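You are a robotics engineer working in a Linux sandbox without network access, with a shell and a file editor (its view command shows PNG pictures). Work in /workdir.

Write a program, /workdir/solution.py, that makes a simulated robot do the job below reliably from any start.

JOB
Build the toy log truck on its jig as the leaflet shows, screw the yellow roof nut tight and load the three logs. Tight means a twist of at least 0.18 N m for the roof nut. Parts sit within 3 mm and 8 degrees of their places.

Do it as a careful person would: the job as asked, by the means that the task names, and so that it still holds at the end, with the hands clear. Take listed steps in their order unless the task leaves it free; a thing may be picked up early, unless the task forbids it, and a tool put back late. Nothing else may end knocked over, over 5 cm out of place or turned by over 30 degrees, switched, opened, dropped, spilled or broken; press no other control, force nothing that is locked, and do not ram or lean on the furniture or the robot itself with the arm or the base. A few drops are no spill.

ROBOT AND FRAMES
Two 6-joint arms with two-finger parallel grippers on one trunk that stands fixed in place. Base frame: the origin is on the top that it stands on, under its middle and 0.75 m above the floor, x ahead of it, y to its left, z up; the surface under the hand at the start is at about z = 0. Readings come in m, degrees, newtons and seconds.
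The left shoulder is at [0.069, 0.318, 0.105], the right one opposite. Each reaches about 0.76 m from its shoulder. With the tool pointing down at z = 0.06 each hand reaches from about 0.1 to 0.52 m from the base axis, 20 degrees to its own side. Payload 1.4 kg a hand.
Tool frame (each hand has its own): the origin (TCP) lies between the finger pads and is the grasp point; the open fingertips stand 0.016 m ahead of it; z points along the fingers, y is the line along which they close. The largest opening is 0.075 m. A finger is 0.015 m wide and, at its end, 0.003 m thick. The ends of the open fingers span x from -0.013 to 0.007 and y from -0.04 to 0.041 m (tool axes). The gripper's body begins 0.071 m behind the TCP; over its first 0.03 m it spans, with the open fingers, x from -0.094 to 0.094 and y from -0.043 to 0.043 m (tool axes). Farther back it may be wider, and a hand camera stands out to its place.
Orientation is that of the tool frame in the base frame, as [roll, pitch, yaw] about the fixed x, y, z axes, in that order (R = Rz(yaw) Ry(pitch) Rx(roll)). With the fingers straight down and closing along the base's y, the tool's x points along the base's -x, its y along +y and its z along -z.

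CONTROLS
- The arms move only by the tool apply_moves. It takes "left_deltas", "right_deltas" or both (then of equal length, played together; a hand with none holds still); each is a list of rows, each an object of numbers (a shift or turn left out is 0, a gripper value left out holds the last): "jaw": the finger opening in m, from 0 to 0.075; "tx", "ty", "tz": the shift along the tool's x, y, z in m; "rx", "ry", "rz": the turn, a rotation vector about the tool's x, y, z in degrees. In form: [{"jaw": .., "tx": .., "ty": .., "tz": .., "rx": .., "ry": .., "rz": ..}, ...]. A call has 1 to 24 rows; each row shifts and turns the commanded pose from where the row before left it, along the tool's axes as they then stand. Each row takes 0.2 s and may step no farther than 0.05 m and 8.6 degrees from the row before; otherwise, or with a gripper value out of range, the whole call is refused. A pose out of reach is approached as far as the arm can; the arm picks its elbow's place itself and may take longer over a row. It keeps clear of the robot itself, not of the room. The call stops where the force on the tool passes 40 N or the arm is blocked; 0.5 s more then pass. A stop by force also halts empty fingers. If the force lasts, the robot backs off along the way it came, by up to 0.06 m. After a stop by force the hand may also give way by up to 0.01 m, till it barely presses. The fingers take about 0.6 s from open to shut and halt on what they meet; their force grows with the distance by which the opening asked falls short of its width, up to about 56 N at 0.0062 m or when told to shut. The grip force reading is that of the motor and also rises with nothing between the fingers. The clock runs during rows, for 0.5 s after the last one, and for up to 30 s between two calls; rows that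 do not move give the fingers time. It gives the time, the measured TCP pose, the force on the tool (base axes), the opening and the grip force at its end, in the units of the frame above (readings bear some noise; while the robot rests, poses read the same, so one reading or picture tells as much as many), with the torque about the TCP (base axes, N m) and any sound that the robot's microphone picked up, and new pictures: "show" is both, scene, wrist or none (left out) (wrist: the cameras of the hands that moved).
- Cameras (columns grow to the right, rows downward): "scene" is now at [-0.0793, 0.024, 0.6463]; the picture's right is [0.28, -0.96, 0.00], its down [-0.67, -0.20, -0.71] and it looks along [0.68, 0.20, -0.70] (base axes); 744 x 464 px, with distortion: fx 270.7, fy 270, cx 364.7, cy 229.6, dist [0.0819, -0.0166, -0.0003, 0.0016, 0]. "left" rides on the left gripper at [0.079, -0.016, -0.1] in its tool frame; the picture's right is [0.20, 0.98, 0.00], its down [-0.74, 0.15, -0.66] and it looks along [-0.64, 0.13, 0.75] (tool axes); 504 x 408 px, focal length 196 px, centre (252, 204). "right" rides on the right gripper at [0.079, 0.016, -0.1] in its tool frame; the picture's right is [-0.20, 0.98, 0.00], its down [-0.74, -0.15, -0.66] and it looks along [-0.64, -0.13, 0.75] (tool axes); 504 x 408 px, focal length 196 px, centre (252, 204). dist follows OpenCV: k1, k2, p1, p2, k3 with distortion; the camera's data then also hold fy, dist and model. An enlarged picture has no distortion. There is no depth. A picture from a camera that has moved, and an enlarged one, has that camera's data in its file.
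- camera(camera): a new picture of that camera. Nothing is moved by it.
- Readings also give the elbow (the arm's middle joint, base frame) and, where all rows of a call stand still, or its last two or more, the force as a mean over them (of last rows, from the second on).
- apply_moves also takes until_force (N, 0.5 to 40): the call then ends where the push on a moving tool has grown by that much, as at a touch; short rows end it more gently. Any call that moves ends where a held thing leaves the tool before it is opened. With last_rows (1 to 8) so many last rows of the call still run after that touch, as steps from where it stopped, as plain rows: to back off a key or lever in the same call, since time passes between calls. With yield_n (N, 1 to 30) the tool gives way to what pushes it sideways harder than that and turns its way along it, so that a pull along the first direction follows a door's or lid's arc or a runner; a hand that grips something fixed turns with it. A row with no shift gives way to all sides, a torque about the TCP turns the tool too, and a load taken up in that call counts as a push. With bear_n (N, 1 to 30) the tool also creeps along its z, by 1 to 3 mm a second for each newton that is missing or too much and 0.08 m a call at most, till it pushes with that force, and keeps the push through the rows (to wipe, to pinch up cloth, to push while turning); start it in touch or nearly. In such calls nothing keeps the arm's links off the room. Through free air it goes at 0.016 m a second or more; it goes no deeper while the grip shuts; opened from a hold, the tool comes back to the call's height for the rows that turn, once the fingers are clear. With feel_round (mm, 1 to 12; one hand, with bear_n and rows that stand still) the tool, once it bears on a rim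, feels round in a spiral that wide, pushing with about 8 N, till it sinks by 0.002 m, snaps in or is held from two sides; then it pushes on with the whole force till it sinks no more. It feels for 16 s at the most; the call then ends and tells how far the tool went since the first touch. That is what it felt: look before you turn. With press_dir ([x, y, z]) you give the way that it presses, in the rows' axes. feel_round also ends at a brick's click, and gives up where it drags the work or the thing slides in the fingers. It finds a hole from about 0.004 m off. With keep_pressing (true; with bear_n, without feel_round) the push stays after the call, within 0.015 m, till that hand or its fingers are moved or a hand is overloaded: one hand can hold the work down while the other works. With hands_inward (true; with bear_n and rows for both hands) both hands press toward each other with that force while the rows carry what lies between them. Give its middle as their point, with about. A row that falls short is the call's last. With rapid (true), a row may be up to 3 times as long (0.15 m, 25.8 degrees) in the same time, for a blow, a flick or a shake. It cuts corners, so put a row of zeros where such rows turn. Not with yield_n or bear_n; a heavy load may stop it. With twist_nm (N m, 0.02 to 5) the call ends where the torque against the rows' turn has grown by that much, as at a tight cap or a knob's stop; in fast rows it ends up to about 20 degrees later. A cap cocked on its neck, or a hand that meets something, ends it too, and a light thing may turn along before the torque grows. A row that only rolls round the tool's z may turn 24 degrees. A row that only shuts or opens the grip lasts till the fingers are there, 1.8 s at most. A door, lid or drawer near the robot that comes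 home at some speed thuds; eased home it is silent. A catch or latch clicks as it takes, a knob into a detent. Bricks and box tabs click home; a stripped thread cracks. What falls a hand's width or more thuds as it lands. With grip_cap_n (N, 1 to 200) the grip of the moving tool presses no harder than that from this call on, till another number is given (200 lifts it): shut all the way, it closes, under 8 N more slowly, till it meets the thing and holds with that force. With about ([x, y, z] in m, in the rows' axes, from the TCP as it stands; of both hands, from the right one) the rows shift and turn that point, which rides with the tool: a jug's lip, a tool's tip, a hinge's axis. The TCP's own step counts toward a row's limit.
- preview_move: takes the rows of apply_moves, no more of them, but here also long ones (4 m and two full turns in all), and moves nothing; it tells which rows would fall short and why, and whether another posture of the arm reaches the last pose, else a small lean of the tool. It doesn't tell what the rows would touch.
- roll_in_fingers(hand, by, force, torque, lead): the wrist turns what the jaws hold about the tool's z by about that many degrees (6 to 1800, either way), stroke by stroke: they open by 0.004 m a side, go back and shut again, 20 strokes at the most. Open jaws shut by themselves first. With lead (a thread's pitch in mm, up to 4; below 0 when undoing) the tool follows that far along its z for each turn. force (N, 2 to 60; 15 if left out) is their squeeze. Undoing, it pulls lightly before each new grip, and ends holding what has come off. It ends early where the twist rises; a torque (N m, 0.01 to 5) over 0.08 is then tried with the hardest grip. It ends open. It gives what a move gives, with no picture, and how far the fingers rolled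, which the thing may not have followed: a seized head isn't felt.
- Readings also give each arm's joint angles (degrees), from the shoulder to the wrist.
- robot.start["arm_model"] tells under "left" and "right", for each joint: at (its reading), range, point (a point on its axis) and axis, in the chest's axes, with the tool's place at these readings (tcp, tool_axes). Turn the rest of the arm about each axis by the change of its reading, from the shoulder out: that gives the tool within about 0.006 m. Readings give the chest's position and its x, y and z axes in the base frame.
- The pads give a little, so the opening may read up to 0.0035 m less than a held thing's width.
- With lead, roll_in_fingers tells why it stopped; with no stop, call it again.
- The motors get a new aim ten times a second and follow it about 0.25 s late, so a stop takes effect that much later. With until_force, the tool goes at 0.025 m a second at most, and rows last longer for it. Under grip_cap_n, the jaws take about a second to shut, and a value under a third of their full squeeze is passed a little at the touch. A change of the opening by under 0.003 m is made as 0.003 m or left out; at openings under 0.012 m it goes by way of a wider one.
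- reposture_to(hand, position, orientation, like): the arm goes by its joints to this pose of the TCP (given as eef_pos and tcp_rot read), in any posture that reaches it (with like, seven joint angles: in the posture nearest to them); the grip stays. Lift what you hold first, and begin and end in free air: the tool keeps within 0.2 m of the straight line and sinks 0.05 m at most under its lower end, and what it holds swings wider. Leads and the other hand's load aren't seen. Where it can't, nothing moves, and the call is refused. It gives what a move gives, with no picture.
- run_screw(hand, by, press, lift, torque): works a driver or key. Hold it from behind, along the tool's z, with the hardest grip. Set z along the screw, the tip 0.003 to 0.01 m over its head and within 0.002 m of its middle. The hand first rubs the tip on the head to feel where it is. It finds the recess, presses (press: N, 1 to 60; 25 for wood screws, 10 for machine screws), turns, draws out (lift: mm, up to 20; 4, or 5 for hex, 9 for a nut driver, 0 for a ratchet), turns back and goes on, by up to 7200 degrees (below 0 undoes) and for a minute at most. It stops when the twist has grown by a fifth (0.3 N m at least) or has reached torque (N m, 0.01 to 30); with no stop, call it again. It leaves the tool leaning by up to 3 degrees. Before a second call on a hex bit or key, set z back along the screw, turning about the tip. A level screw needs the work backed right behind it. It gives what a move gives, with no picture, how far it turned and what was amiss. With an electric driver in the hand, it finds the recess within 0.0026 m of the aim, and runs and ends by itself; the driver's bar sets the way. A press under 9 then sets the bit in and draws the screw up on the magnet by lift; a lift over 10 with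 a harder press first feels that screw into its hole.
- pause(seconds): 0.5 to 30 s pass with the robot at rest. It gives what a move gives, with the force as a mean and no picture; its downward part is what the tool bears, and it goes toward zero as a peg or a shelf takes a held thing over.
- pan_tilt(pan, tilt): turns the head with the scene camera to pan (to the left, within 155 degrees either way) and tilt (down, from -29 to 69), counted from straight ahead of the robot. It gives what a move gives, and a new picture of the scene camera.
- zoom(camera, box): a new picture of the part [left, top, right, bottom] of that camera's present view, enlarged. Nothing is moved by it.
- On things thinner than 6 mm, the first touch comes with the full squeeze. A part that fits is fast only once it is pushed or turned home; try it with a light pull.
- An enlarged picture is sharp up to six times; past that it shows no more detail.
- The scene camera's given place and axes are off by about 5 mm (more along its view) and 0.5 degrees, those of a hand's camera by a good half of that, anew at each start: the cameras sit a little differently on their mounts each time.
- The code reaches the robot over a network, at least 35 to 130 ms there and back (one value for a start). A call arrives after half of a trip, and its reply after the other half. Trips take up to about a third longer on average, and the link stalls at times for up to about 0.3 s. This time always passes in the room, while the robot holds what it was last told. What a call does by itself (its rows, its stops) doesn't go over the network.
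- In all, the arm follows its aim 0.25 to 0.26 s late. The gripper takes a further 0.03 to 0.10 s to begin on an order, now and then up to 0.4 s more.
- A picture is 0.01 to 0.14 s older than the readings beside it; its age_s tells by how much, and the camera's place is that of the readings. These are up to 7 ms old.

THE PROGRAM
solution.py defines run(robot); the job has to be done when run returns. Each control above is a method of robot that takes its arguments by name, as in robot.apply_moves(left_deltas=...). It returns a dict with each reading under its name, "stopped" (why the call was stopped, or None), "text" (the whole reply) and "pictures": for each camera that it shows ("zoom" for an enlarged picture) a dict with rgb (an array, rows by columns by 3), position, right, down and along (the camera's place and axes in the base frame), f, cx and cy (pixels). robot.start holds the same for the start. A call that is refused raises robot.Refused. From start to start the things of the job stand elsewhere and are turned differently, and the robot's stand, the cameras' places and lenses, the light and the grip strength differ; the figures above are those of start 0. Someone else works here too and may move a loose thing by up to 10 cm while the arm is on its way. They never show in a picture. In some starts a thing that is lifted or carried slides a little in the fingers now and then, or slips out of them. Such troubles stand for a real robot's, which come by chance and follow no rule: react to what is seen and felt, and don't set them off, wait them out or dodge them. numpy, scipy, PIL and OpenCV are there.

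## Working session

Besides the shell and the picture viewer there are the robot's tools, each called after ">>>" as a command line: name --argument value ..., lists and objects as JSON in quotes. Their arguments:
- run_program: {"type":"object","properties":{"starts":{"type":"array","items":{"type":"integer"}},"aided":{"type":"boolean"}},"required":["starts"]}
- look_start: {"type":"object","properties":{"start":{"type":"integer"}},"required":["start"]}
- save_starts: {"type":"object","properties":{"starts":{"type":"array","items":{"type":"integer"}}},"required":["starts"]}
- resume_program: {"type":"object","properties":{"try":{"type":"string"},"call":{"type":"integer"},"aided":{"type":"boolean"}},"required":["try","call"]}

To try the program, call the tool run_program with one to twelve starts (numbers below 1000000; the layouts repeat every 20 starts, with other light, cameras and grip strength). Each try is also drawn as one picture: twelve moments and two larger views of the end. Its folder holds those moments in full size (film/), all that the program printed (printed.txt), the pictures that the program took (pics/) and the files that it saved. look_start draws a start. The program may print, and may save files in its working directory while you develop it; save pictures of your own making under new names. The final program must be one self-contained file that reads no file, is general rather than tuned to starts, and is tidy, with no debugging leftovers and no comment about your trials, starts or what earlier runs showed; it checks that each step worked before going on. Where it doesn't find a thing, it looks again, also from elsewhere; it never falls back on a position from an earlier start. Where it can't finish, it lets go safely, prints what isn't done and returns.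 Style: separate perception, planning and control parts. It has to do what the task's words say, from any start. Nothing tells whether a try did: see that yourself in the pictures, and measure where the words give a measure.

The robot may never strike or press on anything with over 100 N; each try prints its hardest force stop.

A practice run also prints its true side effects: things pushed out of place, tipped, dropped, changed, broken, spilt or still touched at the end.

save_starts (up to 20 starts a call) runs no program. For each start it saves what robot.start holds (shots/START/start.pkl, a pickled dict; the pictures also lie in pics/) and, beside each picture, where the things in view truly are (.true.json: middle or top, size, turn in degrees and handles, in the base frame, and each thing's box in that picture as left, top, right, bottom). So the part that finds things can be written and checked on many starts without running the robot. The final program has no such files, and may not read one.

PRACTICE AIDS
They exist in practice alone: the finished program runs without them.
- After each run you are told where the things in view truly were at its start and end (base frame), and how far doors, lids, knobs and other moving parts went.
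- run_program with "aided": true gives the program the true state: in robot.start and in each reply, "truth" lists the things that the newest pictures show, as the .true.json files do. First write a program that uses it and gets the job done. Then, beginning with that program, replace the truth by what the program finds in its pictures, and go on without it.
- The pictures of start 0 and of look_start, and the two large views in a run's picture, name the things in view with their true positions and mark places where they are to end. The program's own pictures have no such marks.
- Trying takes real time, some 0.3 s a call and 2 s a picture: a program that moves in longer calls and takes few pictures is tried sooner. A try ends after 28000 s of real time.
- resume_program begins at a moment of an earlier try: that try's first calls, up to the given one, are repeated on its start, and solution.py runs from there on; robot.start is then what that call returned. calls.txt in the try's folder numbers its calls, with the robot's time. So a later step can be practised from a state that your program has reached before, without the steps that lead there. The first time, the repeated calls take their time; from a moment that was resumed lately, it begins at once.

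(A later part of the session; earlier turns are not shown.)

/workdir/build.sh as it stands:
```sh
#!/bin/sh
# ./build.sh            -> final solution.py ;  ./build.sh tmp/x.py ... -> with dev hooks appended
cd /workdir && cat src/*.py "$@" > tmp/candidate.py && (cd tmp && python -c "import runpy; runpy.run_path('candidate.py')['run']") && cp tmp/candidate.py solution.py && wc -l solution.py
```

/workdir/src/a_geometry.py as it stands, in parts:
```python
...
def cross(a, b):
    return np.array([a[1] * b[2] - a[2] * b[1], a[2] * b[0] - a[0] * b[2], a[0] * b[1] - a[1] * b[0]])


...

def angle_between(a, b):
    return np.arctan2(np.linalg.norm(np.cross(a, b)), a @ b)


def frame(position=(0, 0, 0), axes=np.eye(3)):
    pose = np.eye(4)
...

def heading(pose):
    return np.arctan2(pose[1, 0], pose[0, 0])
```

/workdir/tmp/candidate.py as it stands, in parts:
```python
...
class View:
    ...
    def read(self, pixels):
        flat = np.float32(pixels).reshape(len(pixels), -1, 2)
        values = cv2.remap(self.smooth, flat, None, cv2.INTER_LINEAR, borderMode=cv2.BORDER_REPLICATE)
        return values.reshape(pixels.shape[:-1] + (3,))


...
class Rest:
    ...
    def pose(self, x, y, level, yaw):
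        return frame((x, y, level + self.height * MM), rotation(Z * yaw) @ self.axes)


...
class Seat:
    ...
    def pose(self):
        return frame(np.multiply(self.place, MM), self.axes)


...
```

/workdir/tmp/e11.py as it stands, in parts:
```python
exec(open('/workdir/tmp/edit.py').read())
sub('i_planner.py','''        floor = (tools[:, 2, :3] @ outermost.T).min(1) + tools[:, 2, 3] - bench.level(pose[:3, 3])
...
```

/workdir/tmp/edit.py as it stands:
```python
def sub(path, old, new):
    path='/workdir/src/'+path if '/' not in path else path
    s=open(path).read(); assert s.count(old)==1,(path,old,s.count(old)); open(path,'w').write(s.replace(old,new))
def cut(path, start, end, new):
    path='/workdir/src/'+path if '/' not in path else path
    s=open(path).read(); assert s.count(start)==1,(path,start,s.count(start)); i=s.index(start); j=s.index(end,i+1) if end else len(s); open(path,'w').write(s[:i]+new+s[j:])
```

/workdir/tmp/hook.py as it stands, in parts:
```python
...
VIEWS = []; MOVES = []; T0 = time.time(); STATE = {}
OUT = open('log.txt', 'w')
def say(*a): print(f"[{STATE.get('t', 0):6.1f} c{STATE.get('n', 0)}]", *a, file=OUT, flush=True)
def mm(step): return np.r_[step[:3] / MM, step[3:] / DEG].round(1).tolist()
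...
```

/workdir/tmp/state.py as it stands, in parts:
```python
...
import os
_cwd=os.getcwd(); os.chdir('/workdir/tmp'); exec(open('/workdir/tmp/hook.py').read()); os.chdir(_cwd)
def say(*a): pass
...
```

```bash
cd /workdir; cat src/c_edges.py src/e_detect.py src/f_kinematics.py
```

```text
# ======================================================================================================
# Perception: pictures, and fitting shapes to their edges
# ======================================================================================================

def tones(colours):
    logs = np.log(colours + 10)
    return np.stack([logs.mean(-1), logs[..., 0] - logs[..., 1], logs[..., 1] - logs[..., 2]], -1)


def likeness(shades, ranges):
    """How well tones agree with the ranges of paints, from 0 to 1."""
    excess = np.maximum(np.maximum(ranges[..., 0] - shades, shades - ranges[..., 1]), 0)
    return np.exp(-0.5 * np.sum((excess / np.float32([0.15, 0.04, 0.05])) ** 2, -1))


PAINT_RANGES = np.float32(list(PAINTS.values()))
MAP_BORDER = 50


class View:
    """A picture without distortion, in balanced colours, with its camera's name and pose."""

    def __init__(self, rgb, focal, centre, pose, camera=None):
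        self.rgb, self.focal, self.centre, self.pose, self.camera = rgb, focal, centre, pose, camera
        self.size = np.array(rgb.shape[1::-1])
        self.smooth = cv2.GaussianBlur(rgb, (0, 0), 0.7)
        self._paint_maps = {}

    @classmethod
    def of(cls, picture, pose, camera):
        return cls(np.float32(picture["rgb"]), picture["f"], np.array([picture["cx"], picture["cy"]]) - 0.5, pose, camera)

    def balanced(self, mat_colour):
        """The view with the mat at MAT_COLOUR; what is burnt out stays white."""
        gains = np.float32(MAT_COLOUR / mat_colour)
        burnt = np.clip((self.rgb.min(2, keepdims=True) - 200) / 45, 0, 1)
        return View(self.rgb * (gains + burnt * (gains.max() - gains)), self.focal, self.centre, self.pose, self.camera)

    def reduced(self, factor):
        if factor < 1.2:
            return self
        rgb = cv2.resize(self.rgb, None, fx=1 / factor, fy=1 / factor, interpolation=cv2.INTER_AREA)
        return View(rgb, self.focal / factor, (self.centre + 0.5) / factor - 0.5, self.pose)

    @cached_property
    def tones(self):
        return tones(self.smooth)

    def paint_map(self, paint):
        if paint not in self._paint_maps:
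            self._paint_maps[paint] = np.pad(likeness(self.tones, PAINT_RANGES[paint]), MAP_BORDER)
        return self._paint_maps[paint]

    @cached_property
    def edge_maps(self):
        """How much each pixel lies on an edge, for eight directions of the edge's normal."""
        dx, dy = (cv2.Sobel(self.smooth, cv2.CV_32F, *order) / 4 for order in ((1, 0), (0, 1)))
        level = (np.linalg.norm(self.smooth, axis=2) + 60) ** 2
        xx, yy, xy = (np.einsum("vuc,vuc->vu", a, b) / level for a, b in ((dx, dx), (dy, dy), (dx, dy)))
        maps = []
        for angle in np.arange(8) * np.pi / 8:
            c, s = np.float32([np.cos(angle), np.sin(angle)])
            energy = np.maximum((c * c - 2 * s * s) * xx + (s * s - 2 * c * c) * yy + 6 * c * s * xy, 0)
            maps.append(np.pad(cv2.GaussianBlur(energy / (energy + np.float32(0.01)), (0, 0), 1.0), MAP_BORDER))
        return np.array(maps)

    def scale(self, point):
        """Pixels to a metre at a point."""
        return self.focal / max(self.project(point)[1], 0.03)

    def pixel_rates(self, points, directions, origin):
        """How the points' pixels move along the directions, for a step of the points about an origin."""
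        local = transform(inverse(self.pose), points)
        depth = local[:, 2:]
        rates = np.c_[directions, -np.sum(directions * local[:, :2], 1) / depth[:, 0]] * self.focal / depth
        rates = rates @ self.pose[:3, :3].T
        return np.c_[rates, np.cross(points - origin, rates)]

    def project(self, points):
        """Pixels and depths of points."""
        local = transform(inverse(self.pose), points)
        depth = np.maximum(local[..., 2], 5 * MM)
        return self.centre + self.focal * local[..., :2] / depth[..., None], local[..., 2]

    def ray(self, pixels):
        flat = (np.asarray(pixels) - self.centre) / self.focal
        return np.concatenate([flat, np.ones_like(flat[..., :1])], -1) @ self.pose[:3, :3].T

    def on_level(self, pixels, height):
        """Where the pixels' rays meet a level plane."""
        rays = self.ray(pixels)
        return self.pose[:3, 3] + rays * ((height - self.pose[2, 3]) / rays[..., 2:])

    def contains(self, pixels, margin=2):
        return np.all((pixels >= margin) & (pixels <= self.size - 1 - margin), -1)

    def silhouette(self, solids, pose):
        """The mask of the pixels that the solids cover."""
        mask = np.zeros(self.size[::-1], np.uint8)
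        for solid in solids:
            cv2.fillConvexPoly(mask, cv2.convexHull(np.int32(self.project(transform(pose, solid.points))[0])), 1)
        return mask

    def read(self, pixels):
        flat = np.float32(pixels).reshape(len(pixels), -1, 2)
        values = cv2.remap(self.smooth, flat, None, cv2.INTER_LINEAR, borderMode=cv2.BORDER_REPLICATE)
        return values.reshape(pixels.shape[:-1] + (3,))


@dataclass
class Samples:
    """Points on the visible edges of a shape, in the shape's frame."""
    points: np.ndarray
    tangents: np.ndarray
    inward: np.ndarray
    outline: np.ndarray
    paints: np.ndarray

    def __len__(self):
        return len(self.points)

    def select(self, keep):
        return Samples(*(value[keep] for value in vars(self).values()))

    def in_picture(self, view, pose):
        """Pixels, and the edges' normals in the picture, which point into the shape at its outline."""
        pixels = view.project(transform(pose, self.points))[0]
        along = unit(view.project(transform(pose, self.points + 0.2 * MM * self.tangents))[0] - pixels)
        inner = view.project(transform(pose, self.points + 0.2 * MM * self.inward))[0] - pixels
        normals = np.c_[-along[:, 1], along[:, 0]]
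        return pixels, normals * np.where(np.sum(normals * inner, 1) < 0, -1, 1)[:, None]


def sample_edges(view, shape, pose, screens=(), spacing=4.0, most=200):
    """Evenly spread points on the edges that show; `screens` are other (shape, pose) that may hide them."""
    eye = transform(inverse(pose), view.pose[:3, 3])
    start, end = shape.points[shape.pairs[:, 0]], shape.points[shape.pairs[:, 1]]
    facing = np.einsum("eki,ei->ek", shape.normals, unit(eye - (start + end) / 2))
    outline = (facing[:, 0] > 0) != (facing[:, 1] > 0)
    shown = outline | (~shape.rounded & (facing.min(1) > 0.1))
    first, first_depth = view.project(transform(pose, start))
    last, last_depth = view.project(transform(pose, end))
    shown &= (np.minimum(first_depth, last_depth) > 10 * MM)
    shown &= np.all(np.maximum(first, last) > 0, 1) & np.all(np.minimum(first, last) < view.size, 1)
    lengths = np.linalg.norm(last - first, axis=1) * shown
    ends = np.cumsum(lengths)
    spacing = max(spacing, ends[-1] / (4 * most))
    places = np.arange(spacing / 2, ends[-1], spacing)
    edge = np.searchsorted(ends, places)
    share = 1 - (ends[edge] - places) / lengths[edge]
    share = share * first_depth[edge] / (share * first_depth[edge] + (1 - share) * last_depth[edge])
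    points = start[edge] + share[:, None] * (end - start)[edge]
    samples = Samples(points, unit(end - start)[edge], -shape.normals[edge].sum(1), outline[edge], shape.paints[edge])
    samples = samples.select(view.contains(view.project(transform(pose, points))[0]))
    if len(samples) > 2 * most:
        samples = samples.select(np.linspace(0, len(samples) - 1, 2 * most).astype(int))
    samples = samples.select(~shape.hides(samples.points, eye))
    for screen, screen_pose in screens:
        change = inverse(screen_pose) @ pose
        samples = samples.select(~screen.hides(transform(change, samples.points), transform(change, eye)))
    return samples


def match_edges(view, samples, pixels, normals, slack):
    """For each sample, the offset along its normal to the likeliest edge, and that edge's quality from 0 to 1."""
    reach = int(np.ceil(2.5 * slack.max())) + 1
    line = pixels[:, None] + np.arange(-reach - 3, reach + 4)[:, None] * normals[:, None]
    along = np.c_[normals[:, 1], -normals[:, 0]][:, None]
    colours = sum(view.read(line + side * along) for side in (-1.5, 0, 1.5)) / 3
    slope = np.linalg.norm(colours[:, 3:-1] - colours[:, 1:-3], axis=2) * view.contains(line[:, 2:-2], 1)
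    before, here, after = slope[:, :-2], slope[:, 1:-1], slope[:, 2:]
    peak = (here >= before) & (here > after)
    offsets = np.arange(-reach, reach + 1) + peak * (before - after) / 2 / np.minimum(before - 2 * here + after, -1e-6)
    energy = (here / (np.linalg.norm(colours[:, 3:-3], axis=2) + 60)) ** 2
    painted = likeness(tones(colours), PAINT_RANGES[samples.paints][:, None])
    inside, outside = np.maximum(painted[:, 5:-1], painted[:, 6:]), np.maximum(painted[:, 1:-5], painted[:, :-6])
    painted = np.where(samples.outline[:, None], inside, np.maximum(inside, outside))
    quality = peak * energy / (energy + 0.002) * (0.1 + 0.9 * painted) * np.exp(-0.5 * (offsets / slack[:, None]) ** 2)
    best = np.arange(len(pixels)), quality.argmax(1)
    return offsets[best], quality[best]


@dataclass
class Fit:
    """A pose with its covariance; support is the share of the `count` edge samples that the picture confirms."""
    pose: np.ndarray
    spread: np.ndarray
    support: float = 0.0
    count: int = 0


def model_error(points, eye, flaw, origin):
    """What no number of samples removes: the covariance of a pose due to small flaws of the model."""
    middle = points.mean(0)
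    extent = max(np.sqrt(np.mean(np.sum((points - middle) ** 2, 1))), 3 * MM)
    error = np.diag([flaw ** 2] * 3 + [(flaw / extent) ** 2] * 3)
    error[:3, :3] += np.outer(middle - eye, middle - eye) * (1.5 * flaw / extent) ** 2
    return carry(origin - middle) @ error @ carry(origin - middle).T


def refine(view, shape, prior, start, screens):
    """Draws a shape from `start` onto the picture's edges, weighing them against the prior fit."""
    pose, known, covariance = start, np.linalg.inv(prior.spread), prior.spread
    for stage, most_slack in enumerate((3.5, 2.5, 1.6, 1.0, 0.5)):
        if stage in (0, 2):
            samples = sample_edges(view, shape, pose, screens)
        if len(samples) < 10:
            return Fit(prior.pose, prior.spread)
        points = transform(pose, samples.points)
        pixels, normals = samples.in_picture(view, pose)
        rates = view.pixel_rates(points, normals, pose[:3, 3])
        doubt = np.sqrt(np.einsum("ni,ij,nj->n", rates, prior.spread, rates))
        scale = view.scale(points.mean(0))
        least, flaw = np.hypot(0.9, shape.roughness * scale), np.hypot(0.12 * MM, 0.2 / scale)
        offsets, quality = match_edges(view, samples, pixels, normals, np.hypot(least, np.minimum(doubt, most_slack)))
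        weighted = rates.T * quality ** 2 / least ** 2
        discount = np.linalg.inv(np.eye(6) + weighted @ rates @ model_error(points, view.pose[:3, 3], flaw, pose[:3, 3]))
        covariance = np.linalg.inv(known + discount @ weighted @ rates)
        pose = nudged(pose, covariance @ (discount @ weighted @ offsets + known @ difference(prior.pose, pose)))
    return Fit(pose, (covariance + covariance.T) / 2, float(quality.mean()), len(samples))


def slide(view, shape, pose, covariance, reach, screens=()):
    """Slides the shape's drawing over the picture by up to `reach` pixels: the best (score, pose)."""
    samples = sample_edges(view, shape, pose, screens, most=60)
    if len(samples) < 10:
        return 0.0, pose
    pixels, normals = samples.in_picture(view, pose)
    direction = np.round(np.arctan2(normals[:, 1], normals[:, 0]) * 8 / np.pi).astype(int) % 8
    reach = int(min(reach, MAP_BORDER - 4))
    window = (2 * reach + 1,) * 2
    spots, inner = (np.round(pixels + depth * normals).astype(int) + MAP_BORDER - reach for depth in (0, 2.5))
    votes = sliding_window_view(view.edge_maps, window, (1, 2))[direction, spots[:, 1], spots[:, 0]]
    for paint in np.unique(samples.paints):
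        own = (samples.paints == paint) & samples.outline
        votes[own] *= 0.1 + 0.9 * sliding_window_view(view.paint_map(paint), window)[inner[own, 1], inner[own, 0]]
    scores = (votes * np.where(samples.outline, 1, 0.5)[:, None, None]).sum(0) / (len(samples) + 5)
    anchor = samples.points.mean(0)
    goal = view.project(transform(pose, anchor))[0] + np.unravel_index(scores.argmax(), scores.shape)[::-1] - reach
    for _ in range(3):
        point = transform(pose, anchor)
        rates = view.pixel_rates(np.array([point, point]), np.eye(2), pose[:3, 3])
        miss = np.linalg.solve(rates @ covariance @ rates.T + 0.25 * np.eye(2), goal - view.project(point)[0])
        pose = nudged(pose, covariance @ rates.T @ miss)
    return float(scores.max()), pose


def best_fit(view, shape, prior, starts, screens):
    fits = [refine(view, shape, prior, start, screens) for start in starts]
    return max(fits, key=lambda fit: fit.support * fit.count / (fit.count + 10) - 0.004 * surprise(fit, prior))


def surprise(fit, prior):
    step = difference(fit.pose, prior.pose)
    return step @ np.linalg.solve(prior.spread, step)


def align(view, shape, prior, screens):
    """The shape's pose in a view, searched as widely as the prior's covariance asks."""
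    samples = sample_edges(view, shape, prior.pose, screens, most=60)
    if len(samples) < 10:
        return Fit(prior.pose, prior.spread)
    points = transform(prior.pose, samples.points)
    rates = np.array([view.pixel_rates(points, np.tile(way, (len(points), 1)), prior.pose[:3, 3]) for way in np.eye(2)])
    common = rates.mean(1)
    shift, warp = (np.sqrt(np.mean(np.einsum("...i,ij,...j->...", part, prior.spread, part)))
                   for part in (common, rates - common[:, None]))
    starts = [prior.pose]
    if max(shift, warp) > 2:
        factor = np.clip(max(warp / 3, shift / 12), 1, 4)
        coarse = view.reduced(factor)
        gain = prior.spread @ common.T @ np.linalg.inv(common @ prior.spread @ common.T)
        steps = np.random.default_rng(0).multivariate_normal(np.zeros(6), 1.5 * prior.spread, int(min(warp * 6, 40)))
        guesses = [prior.pose] + [nudged(prior.pose, step - gain @ common @ step) for step in steps]
        found = [slide(coarse, shape, guess, prior.spread, 3 * shift / factor + 2, screens) for guess in guesses]
        starts += [pose for _, pose in sorted(found, key=lambda item: -item[0])[:3]]
        if coarse is not view:
            starts = [refine(coarse, shape, prior, start, screens).pose for start in starts]
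    return best_fit(view, shape, prior, starts, screens)


def better_pose(shape, prior, sights):
    """A pose within a wide prior that some (view, screens), taken together, bear out clearly better than its own."""
    slack = spread(0.4, 0.4)

    def evidence(pose):
        fits = [refine(view, shape, Fit(pose, slack), pose, screens) for view, screens in sights]
        return sum((fit.support - 0.35) * fit.count for fit in fits), sum(fit.count for fit in fits)

    best, (least, count) = None, evidence(prior.pose)
    least += 0.04 * count + 0.8 * count ** 0.5
    for first in range(len(sights)) if least < 0.5 * count else ():
        fit = prior
        for view, screens in sights[first:] + sights[:first]:
            fit = align(view, shape, Fit(fit.pose, fit.spread + slack / 4), screens)
        if (score := evidence(fit.pose)[0]) > max(least, 0.1 * count):
            best, least = fit.pose, score
    return best


# ======================================================================================================
# Perception: finding things whose place is not known
# ======================================================================================================

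RESTING = spread((15, 15, 0.3), (0.2, 0.2, 10))


def propped_up(view, shape, pose, bodies, screens):
    """Fits a thing that may lean on some of the bodies, beginning near a pose: the fit and its prior covariance."""
    tilt = min(0.4 / shape.radius, 20)
    for depth in (4, 2):
        lever = carry(pose[:3, 3] - transform(pose, shape.middle))
        prior = Fit(pose, lever @ spread((15, 15, depth), (tilt, tilt, 10)) @ lever.T)
        fit = align(view, shape, prior, screens)
        pose = let_down(view, shape, fit.pose, bodies, 15 * MM)
    return refine(view, shape, Fit(pose, prior.spread), pose, screens), prior.spread


def let_down(view, shape, pose, bodies, lead):
    """Where a thing first meets one of the bodies as it comes along the line of sight from `lead` before a pose."""
    ray = unit(transform(pose, shape.middle) - view.pose[:3, 3])
    pose = shifted(pose, -lead * ray)
    for _ in range(25):
        room = gap(shape, pose, bodies)
        if room < 0.2 * MM:
            break
        pose = shifted(pose, room * ray)
    return pose


def find_mat(view):
    """The mat's pose and colour: the rectangle of its size that is bluest against the table round it."""
    cell, best = 4 * MM, (-np.inf,)
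    grid = (np.mgrid[0:420, 0:420].transpose(1, 2, 0) - 210) * cell
    size = np.round(np.array(MAT_SIZE[::-1]) * MM / cell).astype(int)
    shades = tones(view.smooth)
    blueness = np.clip(np.median(shades[..., 1:].sum(2)) - shades[..., 1:].sum(2), -0.15, 0.45)
    for yaw in np.arange(-90, 90, 1.5) * DEG:
        plan = frame((0.35, 0.15, 0), rotation(Z * yaw))
        points = transform(plan, np.dstack([grid, np.full(grid.shape[:2], MAT_TOP * MM)]))
        pixels, depths = view.project(points)
        seen = np.float32(view.contains(pixels) & (depths > 0))
        blue = cv2.remap(blueness, np.float32(pixels), None, cv2.INTER_LINEAR) * seen
        (inner, inner_count), (whole, whole_count) = (
            [cv2.boxFilter(image, -1, size + extra, normalize=False) for image in (blue, seen)] for extra in (0, 10))
        score = inner / size.prod() - (whole - inner + 0.3 * 500) / (whole_count - inner_count + 500)
        if score.max() > best[0]:
            middle = points[np.unravel_index(score.argmax(), score.shape)]
            best = score.max(), frame(middle * (1, 1, 0), plan[:3, :3])
    return (best[1], mat_colour(view, best[1], ())) if best[0] > 0.08 else None


def mat_colour(view, mat_pose, screens):
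    """The bare mat's colour in a view, if enough of it shows."""
    points = view.on_level((np.mgrid[0:16, 0:12].reshape(2, -1).T + 0.5) / (16, 12) * view.size, MAT_TOP * MM)
    local = transform(inverse(mat_pose), points)
    points = points[np.all(np.abs(local[:, :2]) < np.array(MAT_SIZE) * MM / 2 - 0.015, 1) & (view.project(points)[1] > 0)]
    for shape, pose in screens:
        points = points[~shape.hides(transform(inverse(pose), points), transform(inverse(pose), view.pose[:3, 3]))]
    if len(points) < 12:
        return None
    colours = view.read(view.project(points)[0])
    return np.median(colours[colours[:, 2] / colours[:, 0] >= np.median(colours[:, 2] / colours[:, 0])], 0)


def paint_blobs(view, paint, zone):
    """(middle, half size, area) of each patch of a paint within a mask."""
    likely = view.paint_map(list(PAINTS).index(paint))[MAP_BORDER:-MAP_BORDER, MAP_BORDER:-MAP_BORDER]
    mask = cv2.morphologyEx(np.uint8(likely > 0.6) & zone, cv2.MORPH_OPEN, np.ones((3, 3), np.uint8))
    stats = cv2.connectedComponentsWithStats(mask)[2][1:]
    return [(row[:2] + row[2:4] / 2, row[2:4].max() / 2, row[4]) for row in stats]


def paint_cover(view, kind, pose):
    """The share of a thing's silhouette that has its paint."""
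    mask = view.silhouette(kind.shape.solids[kind.spotted], pose) > 0
    likely = view.paint_map(list(PAINTS).index(kind.paint))[MAP_BORDER:-MAP_BORDER, MAP_BORDER:-MAP_BORDER]
    return likely[mask].sum() / max(mask.sum(), 1)


def detect(view, kind, rest, level_at, zone, screens):
    """Fits of a kind, lying in one way on the mat or the table, to the patches of its paint."""
    painted = np.vstack([solid.points for solid in kind.shape.solids[kind.spotted]])
    anchor = (painted.min(0) + painted.max(0)) / 2
    fits = []
    for middle, half_size, area in paint_blobs(view, kind.paint, zone):
        height = transform(rest.pose(0, 0, 0, 0), anchor)[2]
        level = level_at(view.on_level(middle, height + MAT_TOP * MM))
        place = view.on_level(middle, height + level)
        if not 0.05 < view.project(place)[1] < 1.3:
            continue
        poses = [rest.pose(0, 0, level, yaw * DEG) for yaw in np.arange(0, max(rest.period, 1), 6)]
        poses = [shifted(pose, place - transform(pose, anchor)) for pose in poses]
        areas = [cv2.contourArea(cv2.convexHull(np.float32(view.project(transform(pose, painted))[0]))) for pose in poses]
        if not 0.3 * min(areas) < area < 4.5 * max(areas):
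            continue
        factor = max(kind.shape.radius * view.scale(place) / 45, 1)
        coarse = view.reduced(factor)
        found = [slide(coarse, kind.shape, pose, RESTING, 0.7 * half_size / factor + 5) for pose in poses]
        found.sort(key=lambda item: -item[0])
        for score, pose in found[:5]:
            if score > max(0.15, 0.75 * found[0][0]):
                prior = Fit(pose, RESTING)
                fits.append(refine(view, kind.shape, prior, refine(coarse, kind.shape, prior, pose, screens).pose, screens))
    return fits


# ======================================================================================================
# The arm's model
# ======================================================================================================

LEAST_BEND = 26 * DEG


def angle_about(axis, a, b):
    """The turn about an axis that brings a into line with b; a and b may be stacks of vectors."""
    return np.arctan2(np.sum((a @ skew(axis).T) * b, -1), np.sum(a * b, -1) - (a @ axis) * (b @ axis))


def spin(axis, angles, vectors):
    """Stacks of vectors turned about an axis by their angles."""
    along = (vectors @ axis)[..., None] * axis
    return along + (vectors - along) * np.cos(angles)[..., None] + vectors @ skew(axis).T * np.sin(angles)[..., None]


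class Kinematics:
    """Six joints: a turn about the upright, three parallel pitches, and two wrist axes that meet."""

    def __init__(self, model, chest):
        self.used = [i for i, axis in enumerate(model["axis"]) if any(axis)]
        self.rest = np.array(model["at"])[self.used] * DEG
        self.limits = np.array(model["range"])[self.used] * DEG
        self.points = transform(chest, np.array(model["point"])[self.used])
        self.axes = unit(np.array(model["axis"])[self.used]) @ chest[:3, :3].T
        self.tool = chest @ frame(model["tcp"], Rotation.from_matrix(np.transpose(model["tool_axes"])).as_matrix())
        self.wrist = self.points[5] + self.axes[5] * (self.axes[5] @ (self.points[4] - self.points[5]))
        self.base = self.points[0]
        self.upper, self.lower = np.diff(self.points[1:4], axis=0)
        self.bend = angle_about(self.axes[1], self.upper, self.lower)
        self.limits[2, int(self.bend < 0)] = self.rest[2] - self.bend + np.sign(self.bend) * LEAST_BEND

    def joint_motion(self, joint, change):
        axes = rotation(self.axes[joint] * change)
        return frame(self.points[joint] - axes @ self.points[joint], axes)

    def links(self, joints):
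        """How far each link has moved from where it lies in the model."""
        motions = [self.joint_motion(i, change) for i, change in enumerate(joints - self.rest)]
        return list(itertools.accumulate(motions, np.matmul))

    def forward(self, joints):
        return self.links(joints)[-1] @ self.tool

    def screws(self, joints):
        """A point on each joint's axis, and the axis."""
        links = self.links(joints)
        points = np.array([transform(link, point) for link, point in zip(links, self.points)])
        return points, np.array([link[:3, :3] @ axis for link, axis in zip(links, self.axes)])

    def inverse(self, poses):
        """The joint angles with the elbow up for a pose or a stack of poses; beyond its length the arm is straight."""
        motions = poses @ inverse(self.tool)
        upright, normal, bend, roll = self.axes[[0, 1, 4, 5]]
        wrist = motions[..., :3, :3] @ self.wrist + motions[..., :3, 3] - self.base
        swing = angle_about(upright, self.wrist - self.base, wrist)
        aimed, sideways = (spin(upright, -swing, motions[..., :3, :3] @ axis) for axis in (roll, bend))
        pitch = angle_about(normal, roll, aimed)
        bent = angle_about(bend, roll, spin(normal, -pitch, aimed))
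        rolled = angle_about(roll, bend, spin(bend, -bent, spin(normal, -pitch, sideways)))
        upper, lower = self.upper, self.lower
        span = spin(upright, -swing, wrist) + self.base - self.points[1] - spin(normal, pitch, self.wrist - self.points[3])
        cosine = (np.sum(span ** 2, -1) - upper @ upper - lower @ lower) / (2 * np.sqrt((upper @ upper) * (lower @ lower)))
        elbow = np.sign(self.bend) * np.arccos(np.clip(cosine, -1, 1)) - self.bend
        shoulder = angle_about(normal, upper + spin(normal, elbow, lower), span)
        joints = self.rest + np.stack([swing, shoulder, elbow, pitch - shoulder - elbow, bent, rolled], -1)
        return (joints + np.pi) % (2 * np.pi) - np.pi

    def margin(self, joints):
        """The least angle left to a joint's end."""
        return np.minimum(joints - self.limits[:, 0], self.limits[:, 1] - joints).min(-1)

    @cached_property
    def limbs(self):
        """Rough shapes of the first four links: the foot, the upper arm, the forearm and the wrist."""
        def limb(start, end, radius):
            axes, length = rotation_between(Z, unit(end - start)), np.linalg.norm(end - start) / MM
            rod = turned([(radius, -radius * 0.7), (radius, length + radius * 0.7)], corners=8)
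            return Shape().solid(transform(frame(start / MM, axes), rod), "black")

        foot = self.base * (1, 1, 0)
        return [limb(foot, foot + Z * self.points[1, 2], 50), limb(self.points[1], self.points[2], 45),
                limb(self.points[2], self.points[3], 55), limb(self.points[3], self.wrist, 40)]


def tool_axes(facing, lean=0.0):
    """Fingers down, the camera looking along `facing`, and the fingers leaning that way by `lean`."""
    return rotation(Z * facing) @ rotation(-Y * lean) @ np.diag([-1.0, 1.0, -1.0])
```

```bash
cd /workdir; cat > tmp/unused.py <<'E'
import ast,re,glob,collections
src=''.join(open(f).read() for f in sorted(glob.glob('/workdir/src/*.py')))
tree=ast.parse(src); names=collections.Counter()
for n in ast.walk(tree):
    if isinstance(n,ast.Name) and isinstance(n.ctx,ast.Load): names[n.id]+=1
    if isinstance(n,ast.Attribute) and isinstance(n.ctx,ast.Load): names[n.attr]+=1
for n in ast.walk(tree):
    if isinstance(n,(ast.FunctionDef,ast.ClassDef)) and not names[n.name] and not n.name.startswith('__'): print('def',n.name)
    if isinstance(n,ast.Name) and isinstance(n.ctx,ast.Store) and not names[n.id] and n.id!='_': print('var',n.id,n.lineno)
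    if isinstance(n,ast.Attribute) and isinstance(n.ctx,ast.Store) and not names[n.attr]: print('attr',n.attr,n.lineno)
    if isinstance(n,ast.alias) and not names[(n.asname or n.name)]: print('import',n.name)
    if isinstance(n,ast.FunctionDef):
        used={m.id for m in ast.walk(n) if isinstance(m,ast.Name) and isinstance(m.ctx,ast.Load)}
        for a in n.args.args:
            if a.arg not in used and a.arg not in('self','_','cls'): print('arg',n.name,a.arg)
        for m in ast.walk(n):
            if isinstance(m,ast.Name) and isinstance(m.ctx,ast.Store) and m.id not in used and m.id!='_': print('local',n.name,m.id)
for p in re.findall(r'^    "([a-z ]+)": \(\(',src,re.M):
    if src.count(f'"{p}"')<2: print('paint',p)
print('longest',max(map(len,src.split('\n'))), sum(len(l)>125 for l in src.split('\n')))
E
python tmp/unused.py
```

```text
def angle_between
def heading
def run
longest 131 10
```

```bash
cd /workdir; python - <<'E'
import glob,re,numpy as np
nom={'deck':[(1,0,26.85)],'hood':[(100,0,49)],'cab':[(42,0,67)],'roof':[(42,0,94.3)],'roof nut':[(42,0,112)],'exhaust stack':[(92.2,0,72.4)],'wheel set':[(-93,0,11),(-33,0,11),(92,0,11)],
'stake':[(x+1,y,48.6) for x in(-21,-105) for y in(22.8,-22.8)],'log':[(-62,9.2,43),(-62,-9.2,43),(-62,0,58.5)]}
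for f in sorted(glob.glob('runs/03[2-9]*/log.txt')):
    L=open(f).read().split('\n'); i=max(k for k,l in enumerate(L) if '] stand' in l)
    if i<len(L)-40: continue
    T=[(m[1],np.array(m[2].split(),float),float(m[3])) for l in L[i:] if (m:=re.search(r'\]\s+([a-z ]+) \[([^\]]*)\] yaw (-?[\d.]+)',l))]
    c,yaw=[(p,y) for n,p,y in T if n=='chassis'][0]; a=np.radians(yaw); R=np.array([[np.cos(a),-np.sin(a),0],[np.sin(a),np.cos(a),0],[0,0,1]]); o=c-(0,0,54.5)
    out=[]
    for n,p,y in T:
        if n in nom:
            d=min(((p-o)@R-q for q in nom[n]),key=np.linalg.norm); out.append((np.linalg.norm(d),n,d))
    out.sort(key=lambda x:-x[0]); print(f.split('/')[1],[(n,d.round(1).tolist()) for _,n,d in out[:2]])
E
```

```text
032_start20 [('log', [1.7, -0.3, -1.3]), ('stake', [-0.1, 1.6, 0.6])]
032_start21 [('stake', [0.2, 2.0, 0.3]), ('log', [-0.7, 1.2, -1.3])]
032_start22 [('log', [0.8, -1.8, -0.1]), ('stake', [0.8, -1.6, -0.4])]
032_start23 [('stake', [0.3, 2.5, 0.5]), ('log', [-0.1, 1.3, -0.9])]
032_start24 [('log', [4.9, 3.0, 0.3]), ('log', [-0.9, 1.9, -1.4])]
032_start25 [('stake', [0.2, -2.2, -0.9]), ('stake', [0.1, -1.9, -0.6])]
032_start29 [('stake', [-0.3, 2.9, 0.6]), ('log', [-0.6, 1.4, -1.2])]
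032_start31 [('log', [0.7, -0.3, 1.0]), ('stake', [0.1, 1.1, 0.3])]
032_start36 [('log', [-0.5, -2.8, -2.2]), ('wheel set', [1.1, -2.5, 0.6])]
032_start38 [('stake', [-0.0, 1.6, 0.8]), ('log', [0.5, -1.6, -0.4])]
033_start40 [('stake', [-0.2, 2.2, 0.6]), ('stake', [-0.0, 1.9, 0.6])]
033_start47 [('log', [2.1, 1.0, 0.9]), ('log', [-0.1, 1.3, -1.1])]Traceback (most recent call last):
  File "<stdin>", line 5, in <module>
ValueError: max() iterable argument is empty
```

```bash
cd /workdir; python - <<'E'
exec(open('/workdir/tmp/edit.py').read())
sub('a_geometry.py','''def angle_between(a, b):
    return np.arctan2(np.linalg.norm(np.cross(a, b)), a @ b)


''','')
sub('a_geometry.py','''

def heading(pose):
    return np.arctan2(pose[1, 0], pose[0, 0])
''','')
h=open('tmp/hook.py').read()
h=h.replace("OUT = open('log.txt', 'w')","OUT = open('log.txt', 'w')\ndef heading(pose): return np.arctan2(pose[1, 0], pose[0, 0])")
open('tmp/hook.py','w').write(h)
E
grep -ln "angle_between\|heading(" tmp/*.py; tail -5 src/a_geometry.py; cat src/*.py | awk 'length>125{print length": "$0}'; python tmp/unused.py; ./build.sh tmp/hook.py
```

```text
tmp/candidate.py
tmp/hook.py
tmp/t14.py
    return poses


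def corners(middle, half_size):
    return np.asarray(middle) + np.array(list(itertools.product((-1, 1), repeat=3))) * half_size
126:     lamps_and_grille = [circle(3.7, 29.9, y, 14.1, 16) for y in (-16.6, 16.6)] + [rectangle((-11.1, 11.1), (4.9, 19.2), 29.3)]
127:               *(Grip((-aside, 0, 46), Y, 7.9, 1.5, rotation(Y * slant * DEG) @ X) for slant, aside in ((30, 3.6), (40, 4.3)))],
127:         best = max((align(view, LEAFLET.shape, prior, self.screens("scene")) for prior in priors), key=lambda fit: fit.support)
127:         zone = view.silhouette(rim.solids, bench.one(MAT).pose) | (view.camera == "left" or kind.paint not in ("wood", "pine"))
128:         if refine(view, thing.shape, turned_round, turned_round.pose, self.screens(camera, thing)).support > fit.support + 0.05:
131:             apart = np.sum((tools - failed)[:, :3, 3] ** 2, 1) / 0.02 ** 2 + np.sum((tools - failed)[:, :3, :3] ** 2, (1, 2)) / 0.4
127:         return spots[np.argmax(np.minimum(room, thing.shape.radius + 0.09) - 0.5 * np.maximum(np.abs(reach - 0.32) - 0.04, 0))]
129:         axes, relief = self.kinematics.screws(joints)[1], np.clip(joints, *(self.kinematics.limits + (spare, -spare)).T) - joints
128:             return not self.is_near(thing, seat, 30 * MM), failures, np.linalg.norm(thing.middle() - self.bench.kinematics.base)
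128:     print(f"Not done: {', '.join(undone)}." if undone else "The truck is built, its roof nut is tight and the logs are loaded.")
def run
longest 131 10
2600 solution.py
```

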